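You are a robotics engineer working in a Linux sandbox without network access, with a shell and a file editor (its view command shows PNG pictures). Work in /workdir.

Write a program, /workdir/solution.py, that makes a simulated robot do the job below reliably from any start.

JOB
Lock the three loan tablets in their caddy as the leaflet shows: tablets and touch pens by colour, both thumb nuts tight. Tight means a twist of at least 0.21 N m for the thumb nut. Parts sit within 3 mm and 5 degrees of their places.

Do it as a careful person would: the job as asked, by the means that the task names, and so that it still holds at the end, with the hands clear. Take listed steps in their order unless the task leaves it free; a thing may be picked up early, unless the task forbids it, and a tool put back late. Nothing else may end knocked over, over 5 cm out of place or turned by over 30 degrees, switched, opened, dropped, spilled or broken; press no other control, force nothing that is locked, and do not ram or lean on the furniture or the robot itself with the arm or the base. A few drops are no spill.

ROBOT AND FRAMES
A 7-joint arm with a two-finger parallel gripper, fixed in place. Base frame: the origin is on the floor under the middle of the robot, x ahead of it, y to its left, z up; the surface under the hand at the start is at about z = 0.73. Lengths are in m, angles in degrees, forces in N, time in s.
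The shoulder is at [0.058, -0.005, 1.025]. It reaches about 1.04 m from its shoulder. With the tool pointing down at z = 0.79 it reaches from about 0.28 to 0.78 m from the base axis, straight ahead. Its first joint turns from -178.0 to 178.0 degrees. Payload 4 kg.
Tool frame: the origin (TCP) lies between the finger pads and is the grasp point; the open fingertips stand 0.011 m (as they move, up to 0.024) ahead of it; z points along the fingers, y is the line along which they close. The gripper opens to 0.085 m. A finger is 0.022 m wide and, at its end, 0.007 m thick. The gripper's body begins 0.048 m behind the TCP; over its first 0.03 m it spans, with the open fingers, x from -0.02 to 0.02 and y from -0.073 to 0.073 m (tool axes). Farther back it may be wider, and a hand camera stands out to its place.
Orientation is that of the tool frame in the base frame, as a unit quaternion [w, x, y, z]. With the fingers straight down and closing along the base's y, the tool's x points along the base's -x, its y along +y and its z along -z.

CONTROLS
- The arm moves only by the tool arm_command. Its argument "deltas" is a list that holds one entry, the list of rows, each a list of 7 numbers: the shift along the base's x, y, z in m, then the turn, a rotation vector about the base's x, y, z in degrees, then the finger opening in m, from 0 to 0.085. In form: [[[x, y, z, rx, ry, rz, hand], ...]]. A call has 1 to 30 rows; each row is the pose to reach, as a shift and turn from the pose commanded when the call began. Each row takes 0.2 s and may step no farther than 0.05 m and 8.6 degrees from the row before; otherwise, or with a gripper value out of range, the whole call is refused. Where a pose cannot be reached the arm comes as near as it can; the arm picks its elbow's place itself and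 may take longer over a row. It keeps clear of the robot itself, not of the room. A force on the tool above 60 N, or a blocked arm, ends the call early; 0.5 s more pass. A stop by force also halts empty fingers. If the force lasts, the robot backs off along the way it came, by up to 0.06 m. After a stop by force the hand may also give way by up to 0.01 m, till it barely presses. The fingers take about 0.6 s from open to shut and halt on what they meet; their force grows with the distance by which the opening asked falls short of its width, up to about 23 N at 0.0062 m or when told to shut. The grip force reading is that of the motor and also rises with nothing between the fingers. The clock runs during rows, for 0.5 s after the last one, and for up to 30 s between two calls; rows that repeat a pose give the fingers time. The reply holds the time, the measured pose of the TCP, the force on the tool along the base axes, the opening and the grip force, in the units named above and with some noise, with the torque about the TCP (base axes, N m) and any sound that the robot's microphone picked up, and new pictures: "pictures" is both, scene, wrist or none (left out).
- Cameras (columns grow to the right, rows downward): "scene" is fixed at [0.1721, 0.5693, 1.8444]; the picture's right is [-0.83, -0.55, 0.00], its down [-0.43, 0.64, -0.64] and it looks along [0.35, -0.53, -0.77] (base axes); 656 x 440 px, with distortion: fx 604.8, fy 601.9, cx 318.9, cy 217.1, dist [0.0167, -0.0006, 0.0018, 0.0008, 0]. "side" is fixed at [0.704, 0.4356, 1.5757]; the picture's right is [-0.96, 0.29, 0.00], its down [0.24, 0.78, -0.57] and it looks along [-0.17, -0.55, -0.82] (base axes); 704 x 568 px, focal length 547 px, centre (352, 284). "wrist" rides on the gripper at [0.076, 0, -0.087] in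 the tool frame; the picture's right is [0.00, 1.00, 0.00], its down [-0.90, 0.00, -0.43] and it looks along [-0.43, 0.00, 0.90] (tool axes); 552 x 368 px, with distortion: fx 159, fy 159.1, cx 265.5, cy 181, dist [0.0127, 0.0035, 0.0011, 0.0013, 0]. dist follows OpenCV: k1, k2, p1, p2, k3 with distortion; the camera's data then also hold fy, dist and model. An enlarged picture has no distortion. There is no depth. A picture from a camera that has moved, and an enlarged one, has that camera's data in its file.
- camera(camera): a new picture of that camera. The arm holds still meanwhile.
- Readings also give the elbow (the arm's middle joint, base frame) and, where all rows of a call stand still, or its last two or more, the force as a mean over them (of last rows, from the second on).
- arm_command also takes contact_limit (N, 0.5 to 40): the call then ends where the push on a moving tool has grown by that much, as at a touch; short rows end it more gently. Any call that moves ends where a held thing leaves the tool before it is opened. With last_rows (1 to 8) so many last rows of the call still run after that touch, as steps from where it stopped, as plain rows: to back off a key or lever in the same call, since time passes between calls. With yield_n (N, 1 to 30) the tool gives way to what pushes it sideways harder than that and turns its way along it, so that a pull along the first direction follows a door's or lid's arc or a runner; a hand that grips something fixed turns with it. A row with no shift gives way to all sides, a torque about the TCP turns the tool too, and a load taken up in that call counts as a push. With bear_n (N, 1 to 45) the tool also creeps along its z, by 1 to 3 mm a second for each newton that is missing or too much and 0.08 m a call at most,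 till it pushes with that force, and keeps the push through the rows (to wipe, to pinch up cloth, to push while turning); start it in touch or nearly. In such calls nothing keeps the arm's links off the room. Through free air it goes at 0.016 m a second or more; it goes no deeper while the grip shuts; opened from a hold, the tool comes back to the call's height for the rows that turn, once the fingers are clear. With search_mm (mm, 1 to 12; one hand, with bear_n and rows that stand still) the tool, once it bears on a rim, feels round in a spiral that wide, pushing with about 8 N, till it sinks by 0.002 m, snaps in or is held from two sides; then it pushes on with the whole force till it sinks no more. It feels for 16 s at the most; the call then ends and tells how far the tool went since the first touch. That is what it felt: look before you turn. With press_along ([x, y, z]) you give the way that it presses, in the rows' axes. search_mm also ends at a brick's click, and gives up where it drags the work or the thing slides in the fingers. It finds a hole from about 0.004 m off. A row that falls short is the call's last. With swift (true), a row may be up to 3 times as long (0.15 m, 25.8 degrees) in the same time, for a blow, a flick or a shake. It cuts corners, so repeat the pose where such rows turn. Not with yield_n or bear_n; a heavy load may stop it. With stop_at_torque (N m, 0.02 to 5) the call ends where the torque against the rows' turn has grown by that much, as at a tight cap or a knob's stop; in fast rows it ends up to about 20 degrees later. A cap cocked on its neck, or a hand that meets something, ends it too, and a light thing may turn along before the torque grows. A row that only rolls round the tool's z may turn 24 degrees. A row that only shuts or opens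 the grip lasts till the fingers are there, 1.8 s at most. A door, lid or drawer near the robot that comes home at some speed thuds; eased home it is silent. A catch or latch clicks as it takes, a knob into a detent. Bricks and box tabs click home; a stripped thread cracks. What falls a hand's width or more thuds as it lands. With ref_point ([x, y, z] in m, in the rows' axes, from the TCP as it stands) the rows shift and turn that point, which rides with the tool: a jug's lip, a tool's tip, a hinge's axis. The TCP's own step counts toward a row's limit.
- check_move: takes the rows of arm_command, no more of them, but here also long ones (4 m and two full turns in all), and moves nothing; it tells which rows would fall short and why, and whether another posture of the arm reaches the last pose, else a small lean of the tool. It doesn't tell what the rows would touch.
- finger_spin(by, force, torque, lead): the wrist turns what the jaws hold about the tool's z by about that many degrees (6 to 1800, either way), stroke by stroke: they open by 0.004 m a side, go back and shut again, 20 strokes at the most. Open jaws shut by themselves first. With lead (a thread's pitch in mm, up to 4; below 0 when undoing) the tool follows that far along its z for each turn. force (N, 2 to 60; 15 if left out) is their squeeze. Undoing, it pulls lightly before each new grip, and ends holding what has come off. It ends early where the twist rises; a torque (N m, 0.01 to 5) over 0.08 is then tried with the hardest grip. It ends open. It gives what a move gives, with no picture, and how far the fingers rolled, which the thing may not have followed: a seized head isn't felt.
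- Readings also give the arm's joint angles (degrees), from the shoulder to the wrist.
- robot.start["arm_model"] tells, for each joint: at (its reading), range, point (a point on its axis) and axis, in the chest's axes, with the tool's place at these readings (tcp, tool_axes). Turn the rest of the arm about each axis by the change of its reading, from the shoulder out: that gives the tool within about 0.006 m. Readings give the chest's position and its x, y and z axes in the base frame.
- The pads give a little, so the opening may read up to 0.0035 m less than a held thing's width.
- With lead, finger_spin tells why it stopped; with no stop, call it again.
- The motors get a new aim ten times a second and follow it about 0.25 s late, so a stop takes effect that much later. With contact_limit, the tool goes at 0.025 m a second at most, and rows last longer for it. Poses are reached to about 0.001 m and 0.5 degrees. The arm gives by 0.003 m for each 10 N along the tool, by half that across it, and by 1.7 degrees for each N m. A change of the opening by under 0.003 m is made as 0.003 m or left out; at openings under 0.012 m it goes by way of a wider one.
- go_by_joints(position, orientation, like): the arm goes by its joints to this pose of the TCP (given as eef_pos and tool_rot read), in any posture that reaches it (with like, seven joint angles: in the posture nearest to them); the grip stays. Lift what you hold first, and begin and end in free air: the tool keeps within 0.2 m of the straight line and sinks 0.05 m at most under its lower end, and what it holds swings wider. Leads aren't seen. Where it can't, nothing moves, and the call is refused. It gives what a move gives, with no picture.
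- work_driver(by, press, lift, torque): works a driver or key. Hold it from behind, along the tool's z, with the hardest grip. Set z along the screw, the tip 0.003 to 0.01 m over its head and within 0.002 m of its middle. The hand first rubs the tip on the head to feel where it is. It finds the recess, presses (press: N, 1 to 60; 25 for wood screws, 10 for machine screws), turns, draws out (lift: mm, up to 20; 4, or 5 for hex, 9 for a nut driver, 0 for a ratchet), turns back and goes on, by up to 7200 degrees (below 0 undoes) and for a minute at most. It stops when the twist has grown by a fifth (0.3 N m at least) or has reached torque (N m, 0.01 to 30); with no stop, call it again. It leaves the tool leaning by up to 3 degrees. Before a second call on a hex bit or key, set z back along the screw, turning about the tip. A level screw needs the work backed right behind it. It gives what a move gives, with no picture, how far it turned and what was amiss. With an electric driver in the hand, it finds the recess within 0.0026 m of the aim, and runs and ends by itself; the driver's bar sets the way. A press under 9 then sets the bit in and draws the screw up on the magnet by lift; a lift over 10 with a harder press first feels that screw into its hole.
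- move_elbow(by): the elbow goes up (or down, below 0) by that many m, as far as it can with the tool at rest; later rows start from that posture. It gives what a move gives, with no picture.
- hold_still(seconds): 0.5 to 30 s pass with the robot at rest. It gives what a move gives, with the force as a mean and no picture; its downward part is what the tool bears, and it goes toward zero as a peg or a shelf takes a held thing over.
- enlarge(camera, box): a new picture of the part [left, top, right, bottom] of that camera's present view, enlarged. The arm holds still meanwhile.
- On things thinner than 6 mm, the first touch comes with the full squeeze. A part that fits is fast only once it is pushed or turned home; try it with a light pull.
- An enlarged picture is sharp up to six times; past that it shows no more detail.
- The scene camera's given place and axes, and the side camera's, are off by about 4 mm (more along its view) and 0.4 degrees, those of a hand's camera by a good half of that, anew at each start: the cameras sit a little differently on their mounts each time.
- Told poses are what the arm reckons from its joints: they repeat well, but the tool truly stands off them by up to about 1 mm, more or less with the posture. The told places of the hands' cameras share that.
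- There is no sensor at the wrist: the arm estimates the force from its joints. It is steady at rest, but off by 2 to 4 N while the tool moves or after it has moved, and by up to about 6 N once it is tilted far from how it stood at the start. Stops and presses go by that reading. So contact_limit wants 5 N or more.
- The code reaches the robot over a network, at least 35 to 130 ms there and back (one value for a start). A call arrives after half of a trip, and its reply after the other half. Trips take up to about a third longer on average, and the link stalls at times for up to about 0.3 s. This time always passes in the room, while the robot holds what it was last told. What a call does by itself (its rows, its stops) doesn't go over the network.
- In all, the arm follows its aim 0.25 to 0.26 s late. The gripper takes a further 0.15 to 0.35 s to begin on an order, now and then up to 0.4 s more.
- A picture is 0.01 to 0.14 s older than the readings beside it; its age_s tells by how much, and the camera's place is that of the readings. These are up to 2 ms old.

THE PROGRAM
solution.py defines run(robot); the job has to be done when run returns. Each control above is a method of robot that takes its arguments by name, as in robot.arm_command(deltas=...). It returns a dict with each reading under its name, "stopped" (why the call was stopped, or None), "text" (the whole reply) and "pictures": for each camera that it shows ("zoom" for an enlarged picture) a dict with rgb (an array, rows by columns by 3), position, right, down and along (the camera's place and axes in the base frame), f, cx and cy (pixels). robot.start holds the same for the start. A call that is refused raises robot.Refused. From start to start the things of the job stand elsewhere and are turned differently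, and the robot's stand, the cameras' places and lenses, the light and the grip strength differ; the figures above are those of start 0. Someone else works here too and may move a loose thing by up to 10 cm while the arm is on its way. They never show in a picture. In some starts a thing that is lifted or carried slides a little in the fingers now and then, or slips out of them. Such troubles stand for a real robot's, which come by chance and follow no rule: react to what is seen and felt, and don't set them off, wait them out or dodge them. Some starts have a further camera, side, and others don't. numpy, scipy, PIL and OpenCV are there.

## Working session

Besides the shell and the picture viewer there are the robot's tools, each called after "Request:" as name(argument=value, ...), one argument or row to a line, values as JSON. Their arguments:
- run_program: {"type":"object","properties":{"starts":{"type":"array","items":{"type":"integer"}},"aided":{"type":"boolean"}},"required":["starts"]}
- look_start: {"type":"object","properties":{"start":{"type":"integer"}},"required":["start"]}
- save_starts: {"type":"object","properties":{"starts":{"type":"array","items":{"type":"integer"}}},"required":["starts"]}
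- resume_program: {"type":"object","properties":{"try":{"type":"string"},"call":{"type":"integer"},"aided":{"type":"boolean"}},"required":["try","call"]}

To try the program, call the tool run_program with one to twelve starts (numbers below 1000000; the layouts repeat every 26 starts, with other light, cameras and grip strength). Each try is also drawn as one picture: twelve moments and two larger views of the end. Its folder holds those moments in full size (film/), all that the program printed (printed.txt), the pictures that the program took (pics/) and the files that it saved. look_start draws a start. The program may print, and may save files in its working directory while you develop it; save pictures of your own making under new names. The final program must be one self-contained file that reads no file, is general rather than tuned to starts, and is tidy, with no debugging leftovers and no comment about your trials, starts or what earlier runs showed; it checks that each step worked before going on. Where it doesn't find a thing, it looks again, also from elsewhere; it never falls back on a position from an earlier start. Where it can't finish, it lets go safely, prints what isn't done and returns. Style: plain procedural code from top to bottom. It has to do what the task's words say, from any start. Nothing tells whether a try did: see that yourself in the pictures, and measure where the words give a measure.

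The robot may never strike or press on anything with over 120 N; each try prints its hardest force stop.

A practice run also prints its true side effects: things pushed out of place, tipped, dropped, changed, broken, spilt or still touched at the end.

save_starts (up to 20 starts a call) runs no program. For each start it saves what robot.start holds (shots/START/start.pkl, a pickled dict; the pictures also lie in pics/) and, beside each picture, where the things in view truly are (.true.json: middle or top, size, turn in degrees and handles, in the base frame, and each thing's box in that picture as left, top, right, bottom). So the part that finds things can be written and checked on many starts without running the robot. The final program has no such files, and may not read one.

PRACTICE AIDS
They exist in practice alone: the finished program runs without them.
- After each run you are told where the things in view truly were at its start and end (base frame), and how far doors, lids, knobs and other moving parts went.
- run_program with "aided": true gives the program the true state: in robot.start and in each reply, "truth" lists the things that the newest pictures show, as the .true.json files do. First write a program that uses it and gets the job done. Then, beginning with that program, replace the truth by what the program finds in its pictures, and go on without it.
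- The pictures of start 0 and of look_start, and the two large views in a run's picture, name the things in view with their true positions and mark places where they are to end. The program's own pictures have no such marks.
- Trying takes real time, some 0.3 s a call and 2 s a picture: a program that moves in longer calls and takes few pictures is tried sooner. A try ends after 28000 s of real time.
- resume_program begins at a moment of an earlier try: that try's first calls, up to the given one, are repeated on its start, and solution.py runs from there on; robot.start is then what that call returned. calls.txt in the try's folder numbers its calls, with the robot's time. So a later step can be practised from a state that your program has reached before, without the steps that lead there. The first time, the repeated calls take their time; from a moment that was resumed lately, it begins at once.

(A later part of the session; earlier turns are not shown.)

View /workdir/pics/t.png

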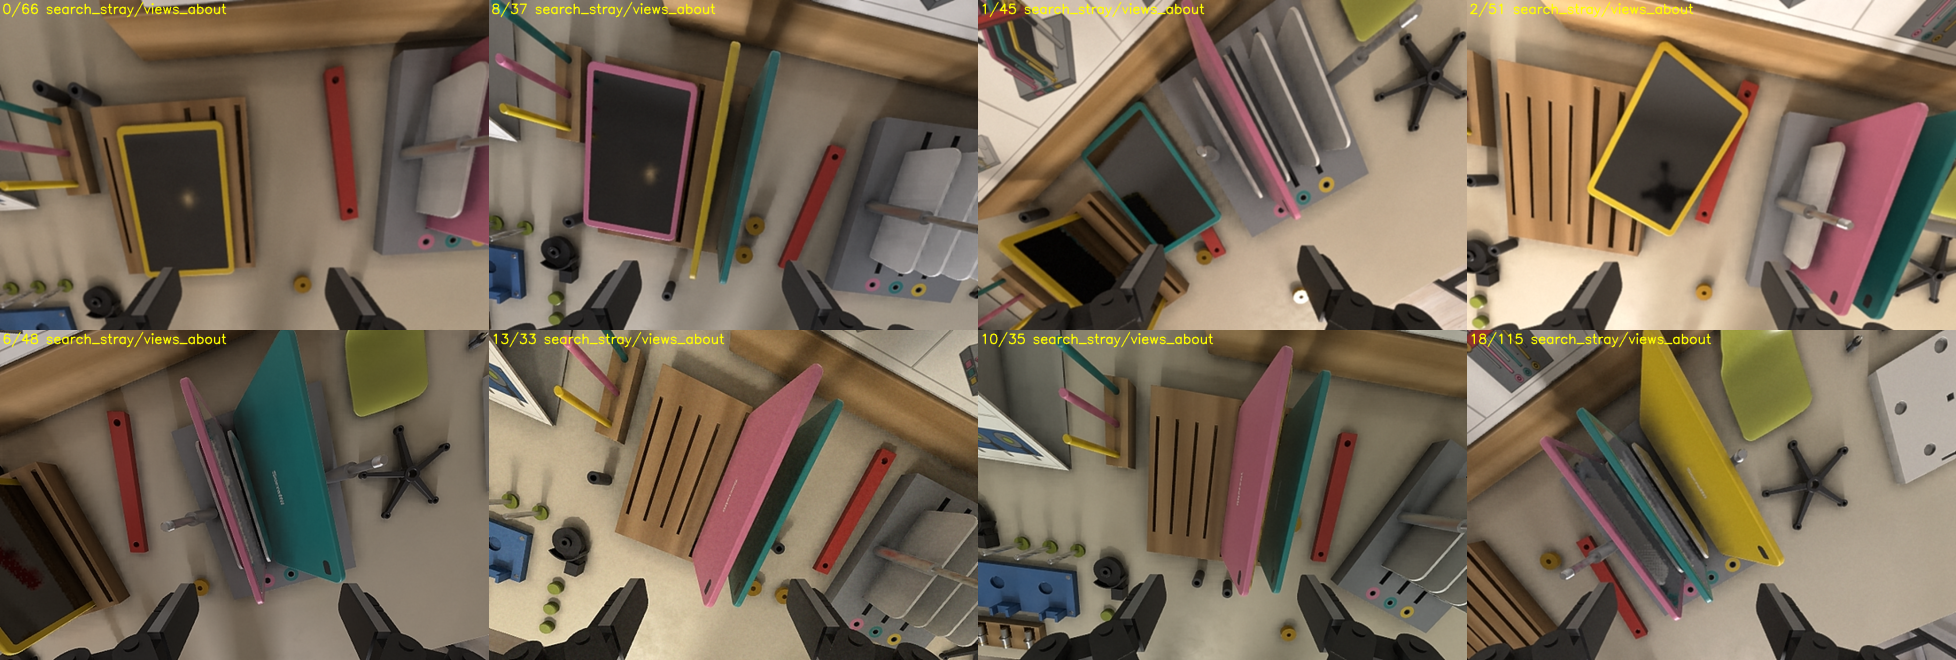

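```bash
cd /workdir && ls && wc -l src/*.py
```

```text
__pycache__
build.sh
col.py
cs.sh
dev.py
e1.py
e2.py
e3.py
ed1.py
ev.sh
geo1.py
geo2.py
geo3.py
geo4.py
lay.py
lg.sh
lib0.py
lv.py
mk.sh
mkds.py
off.py
p.py
pics
res.sh
rs.py
runs
shots
solution.py
src
src_024
src_0705
src_0830
src_0900
src_1000
src_1030
src_1110
src_1200
src_1300
start0
stn.py
stn2.py
stn_boxes.txt
stop1.py
stop2.py
sub.py
t1.py
t10.py
t11.py
t13.py
t2.py
t24.py
t3.py
t4.py
t5.py
t6.py
t7.py
t8.py
t9.py
tb.py
tb24.py
tbar.py
tcov.py
tcov2.py
tcov3.py
te.py
tend.py
tgeo.py
tile.py
tl.py
tnut.py
tpl.py
tpl2.py
tpl3.py
tpl4.py
tplan.py
track.py
track2.py
track3.py
track4.py
tri.py
ts.py
tseat.py
tseat2.py
tstray.py
ttip.py
x.py
x005.npy
x009.npy
x2.py
x_edges.py
x_resume.py
x_scoop.py
xdrop.py
xfall.py
xgo.py
xonly.py
xtab.py
  151 src/a_head.py
   93 src/b_solids.py
  226 src/c_vision.py
   87 src/d_models.py
  181 src/e_motion.py
  249 src/f_find.py
  210 src/f_stray.py
  346 src/g_steps.py
  210 src/g_tumbled.py
  161 src/h_run.py
 1914 total
```

```bash
cd /workdir && cat src/a_head.py src/b_solids.py src/c_vision.py src/d_models.py
```

```text
"""Locks the three loan tablets in their caddy, in the leaflet's order.

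Dividers, tablets, touch pens, sleeves, lock bar, thumb nuts: each part is found with the hand
camera, gripped in a way that keeps the hand clear of its neighbours, lowered into its place by
feel and checked in a picture.  Lengths are in metres, angles in degrees, poses are 4 x 4 matrices.
"""
from contextlib import suppress
from functools import lru_cache
from itertools import chain, product
from types import SimpleNamespace as Record

import cv2
import numpy as np
from numpy.linalg import inv, norm
from scipy.optimize import least_squares
from scipy.spatial.transform import Rotation

# The robot.
SHOULDER = np.array([0.06, 0.0, 1.025])
UPPER_ARM, FOREARM, HAND = 0.4208, 0.3143, 0.3095
FINGERTIP = 0.0232                      # how far the nearly shut fingers end ahead of the TCP
PAD = 0.011                             # half the width of a finger
WIDE = 0.085
# A finger's outline: distance back from its tip, thickness, half width.
FINGER = np.array([[0.000, 0.007, 0.011], [0.010, 0.008, 0.011], [0.013, 0.013, 0.012],
                   [0.034, 0.015, 0.0135], [0.039, 0.023, 0.0195], [0.050, 0.031, 0.0195],
                   [0.088, 0.061, 0.0195], [0.104, 0.061, 0.0195]])

# The table and the caddy.  The caddy's frame lies in the middle of its slots, on its top face,
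# with x along the slots, away from the pen holes.
TABLE = 0.730
BASE_HEIGHT = 0.026
SLOT_DEPTH = 0.020
COLOUR_ROWS = {"pink": 0.04, "teal": 0.0, "yellow": -0.04}
DIVIDER_ROWS = (-0.06, 0.06, -0.02, 0.02)
PEN_HOLES = -0.128
POST_ROWS = (-0.088, 0.088)
POST_SHOULDER, POST_TOP = 0.084, 0.143
PITCH, THREAD = 0.00125, 0.007          # a nut goes down this far in one turn, and in all
TIGHT = 0.28                            # the twist (N m) that a nut is to bear: 0.21 and a margin
CLEAR = TABLE + BASE_HEIGHT + POST_TOP + 0.022      # whatever is above this height passes over everything

# The rack.  Its frame lies on the table under the middle tablet, with y towards the dividers.
RACK_FLOOR, RACK_TOP = 0.004, 0.0273
RACK_NEAR, RACK_LEFT = -0.1165, 0.1565    # its end towards the robot and its side towards the pens
KIT_RADIUS = 0.55                       # what lies farther from the rack belongs to other kits
DRAW_OUT = 0.035                        # a part that has risen this far is out of its slot
RACK_TABLETS = (0.0325, 0.0, -0.0325)
RACK_DIVIDERS = (0.1457, 0.1187, 0.0917, 0.0647)
RACK_PENS = ((0.025, 0.2045), (0.065, 0.2045), (0.105, 0.2045))

# The parts.  A part's frame lies in the middle of its underside.  Each kind has its size, the turns
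# at which it can be gripped, the finger opening to take it with, how deep and how far off its middle
# it may be gripped (best first) and how far it goes down after meeting its slot or post.  As it may have
# slid in the fingers, some slack may be left of that way, and it is tried with some shifts along the pads.
ANY_TURN = tuple(range(0, 360, 15))
DIVIDER = Record(name="divider", size=(0.160, 0.004, 0.085), corner=0.013, turns=(0, 180), opening=0.012,
                 depths=(0.026, 0.021, 0.015, 0.009), offsets=(0, -0.006, -0.012, -0.018), leans=(0, -7, 7, -14, 14, -18, 18),
                 entry=SLOT_DEPTH, slack=0.003, shifts=(0, 0, 0, 0.002, -0.002))
TABLET = Record(name="tablet", size=(0.213, 0.007, 0.138), corner=0.008, turns=(0, 180), opening=0.016,
                depths=(0.030, 0.024, 0.018), offsets=(0,), leans=(0,), entry=SLOT_DEPTH, slack=0.003, shifts=DIVIDER.shifts)
PEN = Record(name="touch pen", size=(0.009, 0.009, 0.110), turns=ANY_TURN, opening=0.017,
             depths=(0.028, 0.020, 0.014, 0.010), offsets=(0, -0.004), leans=(0,), entry=SLOT_DEPTH, slack=0.015,
             shifts=(0, 0.002, -0.002, 0.004, -0.004, 0.006, -0.006, 0.008, -0.008))
SLEEVE = Record(name="sleeve", size=(0.018, 0.018, 0.036), turns=ANY_TURN, opening=0.028,
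                depths=(0.022, 0.015, 0.010), offsets=(0, -0.004, -0.008), leans=(0,), entry=0.059, slack=0.018,
                shifts=(0, 0.002, -0.002))
BAR = Record(name="lock bar", size=(0.204, 0.024, 0.012), turns=(0, 180), opening=0.034,
             depths=(0.0095,), offsets=(0, -0.01, 0.01, -0.02, 0.02, -0.03, 0.03), leans=(0, -4, 4, -8, 8),
             entry=0.023, slack=0.003, shifts=(0,))
NUT = Record(name="thumb nut", size=(0.030, 0.030, 0.014), turns=ANY_TURN, opening=0.040,
             depths=(0.0115,), offsets=(0,), leans=(0,), entry=0.011, slack=0.0015, shifts=(0,))
PLATES = (DIVIDER, TABLET)
PEN_TIP = 0.0135                        # the length of a pen's dark cone
NUT_HUB, NUT_WHEEL = 0.004, 0.009       # the height of the hub under a nut's wheel, and that of the wheel's middle

# Weights on the logarithms of red, green and blue whose sum is higher inside an edge than outside it.
# Those of the colours add up to nought, so that shadows make no edge.
TONES = {"dark": (-0.33, -0.34, -0.33), "light": (0.33, 0.34, 0.33), "pink": (0.5, -1.0, 0.5),
         "teal": (-1.0, 0.6, 0.4), "yellow": (0.3, 0.7, -1.0), "red": (1.0, -0.7, -0.3),
         "wood": (1.0, 0.0, -1.0), "grey": (-1.0, 0.0, 1.0),
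         "pale": (-0.8, 0.2, 1.2)}

# What the program knows about the robot and the room; run() fills it.
world = Record()


class Setback(Exception):
    """A step did not work out; the message says what was seen or felt."""


class DeadEnd(Setback):
    """A part was not found anywhere, or no way to get at it."""


# ------------------------------------------------------------------------------------------- poses

def pose(x=0.0, y=0.0, z=0.0, yaw=0.0, pitch=0.0, roll=0.0):
    angles = np.radians([yaw, pitch, roll])
    (sy, sp, sr), (cy, cp, cr) = np.sin(angles).tolist(), np.cos(angles).tolist()
    return np.array([[cy * cp, cy * sp * sr - sy * cr, cy * sp * cr + sy * sr, x],
                     [sy * cp, sy * sp * sr + cy * cr, sy * sp * cr - cy * sr, y],
                     [-sp, cp * sr, cp * cr, z],
                     [0, 0, 0, 1]])


def apply(frame, points):
    return np.asarray(points) @ frame[:3, :3].T + frame[:3, 3]


def shifted(frame, shift):
    moved = frame.copy()
    moved[:3, 3] += shift
    return moved


def raised(frame, height):
    return shifted(frame, [0, 0, height])


def wrap(angle):
    return (angle + 180) % 360 - 180


def heading(frame):
    """The turn of a frame about the vertical; for the tool, the side on which its camera is."""
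    side = frame[:2, 1] * np.sign(frame[2, 2])
    return np.degrees(np.arctan2(-side[0], side[1]))


def upright(frame):
    return frame[2, 2] > np.cos(np.radians(4))


def bearing(point):
    return np.degrees(np.arctan2(point[1] - SHOULDER[1], point[0] - SHOULDER[0]))


def radius(point):
    return norm(point[:2] - SHOULDER[:2])


def direction(angle):
    return np.array([np.cos(np.radians(angle)), np.sin(np.radians(angle)), 0.0])


def tool_down(yaw, tilt=0.0, lean=0.0):
    """The tool pointing down, tilted to point towards its camera's side and leaned across its jaws."""
    return pose(yaw=yaw, roll=lean) @ pose(pitch=-tilt, roll=180)


# ------------------------------------------------------------------------------------------ solids
# A solid is (frame, low corners, high corners): one or more boxes in one frame.

def gripper_boxes(opening, with_camera=True):
    """The gripper and the wrist in the tool's frame, the fingers cut into slices."""
    tip = FINGERTIP - 1.7 * opening ** 2
    boxes = [(-0.02, -0.043, -0.08, 0.02, 0.043, -0.062), (-0.038, -0.045, -0.2, 0.038, 0.045, -0.08),
             (-0.052, -0.02, -0.2, -0.038, 0.02, -0.08), (-0.046, -0.046, -0.35, 0.046, 0.046, -0.2)]
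    if with_camera:
        boxes.append((0.03, -0.03, -0.13, 0.1, 0.03, -0.075))
    for back in np.arange(0, FINGER[-1, 0], 0.004):
        thickness, half = (np.interp(back, FINGER[:, 0], FINGER[:, column]) for column in (1, 2))
        inner = opening / 2 * np.interp(back, (0.05, 0.09), (1, 0.3))
        boxes += [(-half, inner, tip - back - 0.004, half, inner + thickness, tip - back),
                  (-half, -inner - thickness, tip - back - 0.004, half, -inner, tip - back)]
    return np.array(boxes)[:, :3], np.array(boxes)[:, 3:]


@lru_cache
def gripper_points(opening):
    """Points on the front faces of the gripper's boxes, and in lines along the long ones."""
    points = []
    for low, high in zip(*gripper_boxes(opening)):
        xs, ys, zs = (np.linspace(end, start, int((end - start) / 0.008 + 1.9)) for start, end in zip(low, high))
        points += [*product(xs, ys, zs[:1]), *product(xs[[0, -1]], ys[[0, len(ys) // 2, -1]], zs[1:-1])]
    return np.array(points)


def block(frame, size):
    return frame, np.array(size) * [-0.5, -0.5, 0], np.array(size) * [0.5, 0.5, 1]


def corners(frame, size):
    return apply(frame, np.array(list(product((-0.5, 0.5), (-0.5, 0.5), (0, 1)))) * size)


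def middle_of(kind, frame):
    return apply(frame, (0, 0, kind.size[2] / 2))


def furniture():
    """The rack, the pen holder, the shelf behind them and the two leaning leaflets."""
    if world.rack is None:
        return []
    return [(world.rack, [RACK_NEAR, -0.05, 0], [-RACK_NEAR, RACK_LEFT, RACK_TOP]),
            (world.rack, [0.005, 0.19, 0], [0.125, 0.22, 0.03]),
            (world.rack, [0.175, -1, 0], [0.45, 0.09, 0.08]),
            (world.rack @ pose(0.18, 0, 0.08, pitch=25), [0, -1, 0], [0.15, 0.045, 0.36]),
            (world.rack @ pose(pitch=25), [0, 0.285, 0], [0.2, 0.7, 0.36])]


def caddy(base):
    """The base with its posts."""
    solids = [block(base @ pose(-0.014, 0, -BASE_HEIGHT), (0.264, 0.208, BASE_HEIGHT))]
    for row in POST_ROWS:
        solids += [block(base @ pose(0, row), (0.015, 0.015, POST_SHOULDER)), block(base @ pose(0, row), (0.008, 0.008, POST_TOP))]
    return solids


def place_of(part):
    return world.base @ part.seat if part.seated else part.pose


def surroundings(but=None):
    """Everything known to stand in the room, except one part."""
    known = [part for part in world.parts if part is not but and part is not world.held and place_of(part) is not None]
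    return furniture() + ([] if world.base is None else caddy(world.base)) + [block(place_of(part), part.kind.size) for part in known]


def blockers(view, but=None):
    """Everything that may hide something from the hand camera."""
    held = [] if world.held is None else [block(view.tool @ inv(world.hold), world.held.kind.size)]
    return [*surroundings(but), *held, (view.tool, *gripper_boxes(world.gap, with_camera=False))]


def clearance(points, solids):
    """The least distance from the points to the solids."""
    least = np.inf
    for frame, low, high in solids:
        local = frame[:3, :3].T @ (points - frame[:3, 3]).T
        outside = np.maximum(np.maximum(np.array(low)[:, None] - local, local - np.array(high)[:, None]), 0)
        least = min(least, (outside * outside).sum(0).min())
    return np.sqrt(least)


def ground(point):
    """The height of what is under a point: the rack, the caddy's base or the table."""
    for solid, height in ((furniture()[0], RACK_TOP), (caddy(world.base)[0], BASE_HEIGHT)):
        if clearance(np.array([[*point[:2], world.table + 0.01]]), [solid]) == 0:
            return world.table + height
    return world.table


# ---------------------------------------------------------------------------------------- pictures

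# Where the hand camera sits on the tool by design; its axes are right, down and along.
CAMERA_MOUNT = pose(0.0757, 0, -0.0871, pitch=-25.47) @ pose(yaw=90)


def told_camera(picture):
    frame = np.eye(4)
    axes = np.array([picture["right"], picture["down"], picture["along"]]).T
    frame[:3, :3] = Rotation.from_matrix(axes).as_matrix()
    frame[:3, 3] = picture["position"]
    return frame


def lens_of(picture):
    return np.array([[picture["f"], 0, picture["cx"]], [0, picture.get("fy", picture["f"]), picture["cy"]], [0, 0, 1]])


def as_view(picture):
    """A picture in linear light, with its lens and the pose of the tool that took it."""
    tool = shifted(told_camera(picture) @ inv(CAMERA_MOUNT), -world.camera_bias)
    light = (np.asarray(picture["rgb"], np.float32) / 255) ** 2.2
    return Record(light=cv2.GaussianBlur(light, (0, 0), 0.8), lens=lens_of(picture), tool=tool)


def seen_from(view, frame):
    """The place of a view's camera in a frame."""
    return (inv(frame) @ view.tool @ world.eye)[:3, 3]


def project(view, points, eye=None):
    local = apply(inv(view.tool @ (world.eye if eye is None else eye)), points) @ view.lens.T
    return local[:, :2] / np.maximum(local[:, 2:], 1e-3)


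def enlarged_view(box):
    return as_view(world.robot.enlarge(camera="wrist", box=[int(value) for value in box])["pictures"]["zoom"])


def take_view(points, margin=0.012):
    """An enlarged picture of the hand camera that shows these points and a margin around them."""
    size = np.array(world.picture_size)
    around = np.vstack([np.atleast_2d(points) + margin * direction(angle) for angle in (0, 90, 180, 270)])
    pixels = np.clip(project(Record(tool=world.tool, lens=world.lens), around), 0, size)
    low, high = pixels.min(0), pixels.max(0)
    half = size / 2 * np.clip(((high - low) / size).max(), 1 / 6, 0.9)
    middle = np.clip((low + high) / 2, half + 1, size - half - 1)
    return enlarged_view((*(middle - half), *(middle + half)))


def colour_maps(view):
    """For each colour of the job, how much each pixel looks like it; "dark" is a log brightness."""
    red, green, blue = np.log(view.light + 0.002).transpose(2, 0, 1)
    warm, cool = red - green, blue - green
    maps = {"pink": np.minimum(np.minimum(warm - 0.55, 1.7 - warm), cool + 0.02), "teal": -0.5 - warm,
            "yellow": np.minimum(-1.3 - cool, warm - 0.12), "red": np.minimum(warm - 1.4, 0.2 - cool)}
    maps = {name: np.clip(0.5 + value / 0.2, 0, 1) for name, value in maps.items()}
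    maps["dark"] = -np.maximum(np.maximum(red, green), blue) / 1.5
    return maps


def sample(view, image, points):
    columns, rows = project(view, points).astype(np.float32).T[:, None]
    return cv2.remap(image, columns, rows, cv2.INTER_LINEAR)[0]


def spot(view, patches, yaws, least):
    """Rough poses on the table, best first, of a thing made of patches that stand out in colour.

    A patch is (its possible colours, its middle on the thing, its length, its width)."""
    step, maps = 0.002, colour_maps(view)
    camera = view.tool @ world.eye
    height, width = view.light.shape[:2]
    rays = np.array([[column, row, 1] for column in (0, width) for row in (0, height)]) @ (camera[:3, :3] @ inv(view.lens)).T
    corners = camera[:3, 3] + rays * ((TABLE - camera[2, 3]) / np.minimum(rays[:, 2], -0.3))[:, None]
    middle = corners.mean(0)
    half = int(min(norm(corners - middle, axis=1).max(), 0.5) / step)
    found = []
    for yaw in yaws:
        grid = pose(*middle[:2], world.table, yaw) @ pose(-half * step, -half * step)
        score = np.inf
        for colours, place, length, breadth in patches:
            plane = (inv(camera) @ grid @ pose(*place))[:3, [0, 1, 3]] * [step, step, 1]
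            boxes = [tuple(2 * int((side + more) / step / 2) + 1 for side in (length, breadth))
                     for more in (-0.002, 0.002, 0.012)]
            best = -np.inf
            for colour in colours:
                top = cv2.warpPerspective(maps[colour], view.lens @ plane, (2 * half, 2 * half),
                                          flags=cv2.INTER_LINEAR | cv2.WARP_INVERSE_MAP, borderMode=cv2.BORDER_REPLICATE)
                core, inner, outer = (cv2.boxFilter(top, -1, box, normalize=False) for box in boxes)
                areas = np.prod(boxes, axis=1)
                best = np.maximum(best, core / areas[0] - (outer - inner) / (areas[2] - areas[1]))
            score = np.minimum(score, best).astype(np.float32)
        peaks = (score > least) & (score == cv2.dilate(score, np.ones((11, 11))))
        found += [(score[row, column], grid @ pose(column * step, row * step)) for row, column in np.argwhere(peaks)]
    poses = []
    for _, frame in sorted(found, key=lambda item: -item[0]):
        if all(norm(frame[:3, 3] - other[:3, 3]) > 0.02 or abs(wrap(heading(frame) - heading(other))) > 30 for other in poses):
            poses.append(frame)
    return poses


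# ------------------------------------------------------------------------------------ edge fitting
# An outline is an array with one row for each point of an edge: the point, the edge's direction,
# the direction out of the shape, and the tone.

def line(start, end, tone, spacing=0.004):
    """A level edge with its shape on the left."""
    start, end = np.array(start, float), np.array(end, float)
    along = (end - start) / norm(end - start)
    count = max(3, int(norm(end - start) / spacing))
    return np.array([[*(start + (end - start) * (index + 0.5) / count), *along, along[1], -along[0], 0, *TONES[tone]]
                     for index in range(count)])


def strip(x, y, z, length, width, tone, corner=0.002):
    """The four edges of a level rectangle, short of its corners."""
    ahead, side, end = length / 2, width / 2, max(0.2 * width, width / 2 - corner)
    return np.vstack([line((x - ahead + corner, y - side, z), (x + ahead - corner, y - side, z), tone),
                      line((x + ahead - corner, y + side, z), (x - ahead + corner, y + side, z), tone),
                      line((x + ahead, y - end, z), (x + ahead, y + end, z), tone),
                      line((x - ahead, y + end, z), (x - ahead, y - end, z), tone)])


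def circle(x, y, z, diameter, tone):
    return np.array([[*([x, y, z] + direction(angle) * diameter / 2), *direction(angle + 90), *direction(angle), *TONES[tone]]
                     for angle in range(0, 360, 10)])


def placed(frame, outline):
    turn = frame[:3, :3].T
    return np.hstack([apply(frame, outline[:, :3]), outline[:, 3:6] @ turn, outline[:, 6:9] @ turn, outline[:, 9:]])


def first_hit(view, points, solids):
    """For the ray from the camera to each point, the share of the way at which it meets the first solid."""
    least = np.full(len(points), np.inf)
    for frame, low, high in solids:
        origin = seen_from(view, frame)
        rays = (apply(inv(frame), points) - origin + 1e-9)[:, None]
        first, second = (np.atleast_2d(low) - origin) / rays, (np.atleast_2d(high) - origin) / rays
        enter, leave = np.minimum(first, second).max(2), np.maximum(first, second).min(2)
        least = np.minimum(least, np.where((enter < leave) & (enter > 0), enter, np.inf).min(1))
    return least


def in_sight(view, points, solids):
    """Which of the points lie in the picture with none of the solids before them."""
    pixels = project(view, points)
    inside = ((pixels > 4) & (pixels < np.array(view.light.shape[1::-1]) - 5)).all(1)
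    return inside & (first_hit(view, points, solids) > 0.985)


def find_edges(view, outline, frame, reach):
    """For the points of an outline, the clearest edge of their tone within reach, where there is one."""
    points, along, out = np.hsplit(placed(frame, outline)[:, :9], 3)
    pixels = project(view, points)
    along, out = (project(view, points + 1e-4 * way) - pixels for way in (along, out))
    across = along[:, ::-1] * [1, -1] / norm(along, axis=1)[:, None]
    scale = (across * out).sum(1) / 1e-4
    across, scale = across * np.sign(scale)[:, None], np.maximum(abs(scale), 200)
    rows = np.arange(len(points))

    def sides(offsets):
        """The colours just inside and just outside of each offset."""
        samples = [cv2.remap(view.light, (pixels[:, None] + (offsets + shift)[..., None] * across[:, None]).astype(np.float32),
                             None, cv2.INTER_CUBIC, borderMode=cv2.BORDER_REPLICATE) for shift in (-0.9, -0.4, 0.4, 0.9)]
        return np.maximum(samples[0] + samples[1], 0) / 2, np.maximum(samples[2] + samples[3], 0) / 2

    # The edge is picked by its tone, and then pinned down where the light changes fastest.
    offsets = np.linspace(-1, 1, 41) * (reach * scale[:, None] + 1.5)
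    inside, outside = sides(offsets)
    contrast = (np.log((inside + 0.01) / (outside + 0.01)) * outline[:, None, 9:]).sum(2)
    peak = contrast.argmax(1)
    clear = (contrast[rows, peak] > 0.035) & (peak > 0) & (peak < 40)
    offsets = offsets[rows, peak][:, None] + np.linspace(-2, 2, 41)
    inside, outside = sides(offsets)
    step = ((inside - outside) * (inside - outside)[:, 20:21]).sum(2)
    offset = offsets[rows, step.argmax(1)]
    return Record(view=view, points=outline[clear, :3], pixels=(pixels + offset[:, None] * across)[clear],
                  across=(across / scale[:, None])[clear])


def misfit(edges, frame, eye=None):
    """How far, in the room, each point lies beside the edge that was found for it."""
    return ((project(edges.view, apply(frame, edges.points), eye) - edges.pixels) * edges.across).sum(1)


def nudge(change):
    return pose(*change[:3], yaw=change[5], pitch=change[4], roll=change[3])


def solve(misfits, spread, reach):
    """The change of parameters, each likely within its spread, that brings most misfits to nought."""
    spread = np.array(spread, float)
    free = np.flatnonzero(spread)

    def change(values):
        return np.bincount(free, values, len(spread)) * spread

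    def residuals(values):
        errors = misfits(change(values)) / (reach / 4)
        return np.concatenate([np.sign(errors) * np.sqrt(np.log1p(errors ** 2)), values])

    return change(least_squares(residuals, np.zeros(len(free)), max_nfev=15).x)


def fit(view, outline, frame, spread, solids=(), reach=0.004):
    """Moves a pose until its outline lies on the picture's edges.

    The spread tells how far the pose may be off along and about its own axes.  The result tells the
    share of the visible outline that fits, and the support: the share of the whole outline."""
    for scope in np.minimum(reach, (reach, max(reach / 2, 0.002), 0.0015, 0.0008)):
        visible = outline[in_sight(view, apply(frame, outline[:, :3]), solids)]
        if len(visible) < 10:
            return Record(pose=frame, share=0.0, support=0.0, edges=None)
        edges = find_edges(view, visible, frame, scope)
        frame = frame @ nudge(solve(lambda change: misfit(edges, frame @ nudge(change)), spread, scope))
    count = (abs(misfit(edges, frame)) < np.maximum(0.0005, 0.7 * norm(edges.across, axis=1))).sum()
    return Record(pose=frame, share=count / max(len(visible), 0.04 * len(outline)), support=count / len(outline), edges=edges)


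def best_fit(fits):
    return max(fits, key=lambda found: found.support, default=Record(pose=None, share=0.0, support=0.0))


# ----------------------------------------------------------------------------- what things look like

BASE_PATCHES = [((colour,), (PEN_HOLES, row, BASE_HEIGHT), 0.024, 0.024) for colour, row in COLOUR_ROWS.items()]
RACK_PATCHES = [(tuple(COLOUR_ROWS), (0, row, RACK_FLOOR + TABLET.size[2]), *TABLET.size[:2]) for row in RACK_TABLETS]
LOOSE_PATCHES = {SLEEVE.name: [(("dark",), (0, 0, SLEEVE.size[2]), 0.016, 0.016)],
                 BAR.name: [(("red",), (0, 0, BAR.size[2]), *BAR.size[:2])],
                 NUT.name: [(("yellow",), (0, 0, NUT.size[2]), 0.028, 0.028)]}


def base_outline():
    """The base's rim, its coloured rings and those of its slots and holes that are still empty."""
    outlines = [strip(-0.014, 0, 0, 0.264, 0.208, "grey")]
    outlines += [circle(PEN_HOLES, row, 0, 0.024, colour) for colour, row in COLOUR_ROWS.items()]
    for part in world.parts:
        x, y = part.seat[:2, 3]
        if part.kind is PEN and not part.seated:
            outlines.append(circle(x, y, 0, 0.010, "dark"))
        elif part.kind in PLATES and not part.seated:
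            play = 0.0007 if part.kind is DIVIDER else 0.0016
            outlines.append(strip(x, y, 0, part.kind.size[0] + play, part.kind.size[1] + play, "dark"))
    return np.vstack(outlines)


def plate_end(kind, tone, camera, end):
    """The line at which a rounded end of an upright plate turns out of sight, and the slant of the view there."""
    (length, width, height), corner = kind.size, kind.corner
    aside, above = length / 2 - corner - end * camera[0], camera[2] - height + corner
    slant = np.arctan2(aside, above) + np.arcsin(corner / np.hypot(aside, above))
    x, z = end * (length / 2 - corner + corner * np.cos(slant)), height - corner + corner * np.sin(slant)
    return line((x, -0.3 * end * width, z), (x, 0.3 * end * width, z), tone, width / 20), slant


def plate_outline(kind, tone, camera):
    """The top edge of an upright plate.  A divider's rounded ends count too; a tablet's are too shiny."""
    length, width, height = kind.size
    top = strip(0, 0, height, length - 2 * DIVIDER.corner, width, tone)
    ends = [plate_end(kind, tone, camera, end) for end in (-1, 1) if kind is DIVIDER]
    return np.vstack([top[abs(top[:, 3]) > 0.5], *(edge for edge, slant in ends if slant > -0.02)])


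def sleeve_flanks(camera):
    """The sides and the near half of the foot of a sleeve that is seen from aside."""
    width, _, height = SLEEVE.size
    foot = circle(0, 0, 0, width, "dark")
    facing = ((camera - foot[:, :3]) * foot[:, 6:9]).sum(1) > 0
    flanks = foot[facing != np.roll(facing, 1)]
    flanks[:, 3:6] = 0, 0, 1
    count = int(np.ceil(norm(camera[:2]) / (camera[2] - height) * height / 0.0015))
    return [foot[facing], *(placed(pose(z=level), flanks) for level in np.linspace(0, height, min(count, 16) + 2)[1:-1])]


def part_outline(kind, colour, camera, on_post=False):
    """The edges of a part that stand out, for a camera at this place in the part's frame."""
    length, width, height = kind.size
    if kind in PLATES:
        return plate_outline(kind, colour or "light", camera)
    if kind is PEN:
        rim, more = circle(0, 0, height - 0.0008, width, colour), []
    elif kind is SLEEVE:
        rim, more = circle(0, 0, height, width, "dark"), [circle(0, 0, height, 0.0087, "dark")[::2], *sleeve_flanks(camera)]
    elif kind is NUT:
        rim, more = circle(0, 0, height, 0.0295, "yellow"), [circle(0, 0, height, 0.0085, "dark")]
    else:
        rim, more = strip(0, 0, height, length, width, "red"), [circle(row, 0, height, 0.009, "dark") for row in POST_ROWS]
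    sight = camera - rim[:, :3]
    return np.vstack([rim[(sight * rim[:, 6:9]).sum(1) < 0.02 * sight[:, 2]], *([] if on_post else more)])


def rack_outline(camera):
    """The rack's rim and the top edges of the dividers in it."""
    frames = [pose(0, row, RACK_FLOOR) for row in RACK_DIVIDERS]
    tops = [placed(frame, part_outline(DIVIDER, None, apply(inv(frame), camera))) for frame in frames]
    return np.vstack([strip(0, (RACK_LEFT - 0.05) / 2, RACK_TOP, -2 * RACK_NEAR, RACK_LEFT + 0.05, "wood"), *tops])


def finger_outline():
    """The grey flanks of the shut fingers and the dark seam between them, in the tool's frame."""
    rear, tip, inner, outer = -0.0139, 0.0207, 0.0008, 0.00565
    lines = [line((tip, -0.0005, 0), (tip, 0.0005, 0), "dark", 0.00016)]
    for side in (-1, 1):
        for start, end, spacing in (((rear + 0.001, inner), (tip - 0.002, inner), 0.002),
                                    ((rear + 0.02, outer), (rear + 0.001, outer), 0.002),
                                    ((rear, 0.005), (rear, 0.0015), 0.0006)):
            lines.append(line(*[(x, side * y, 0) for x, y in (start, end)[::side]], "light", spacing))
    return placed(pose(PAD, pitch=-90), np.vstack(lines))
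```

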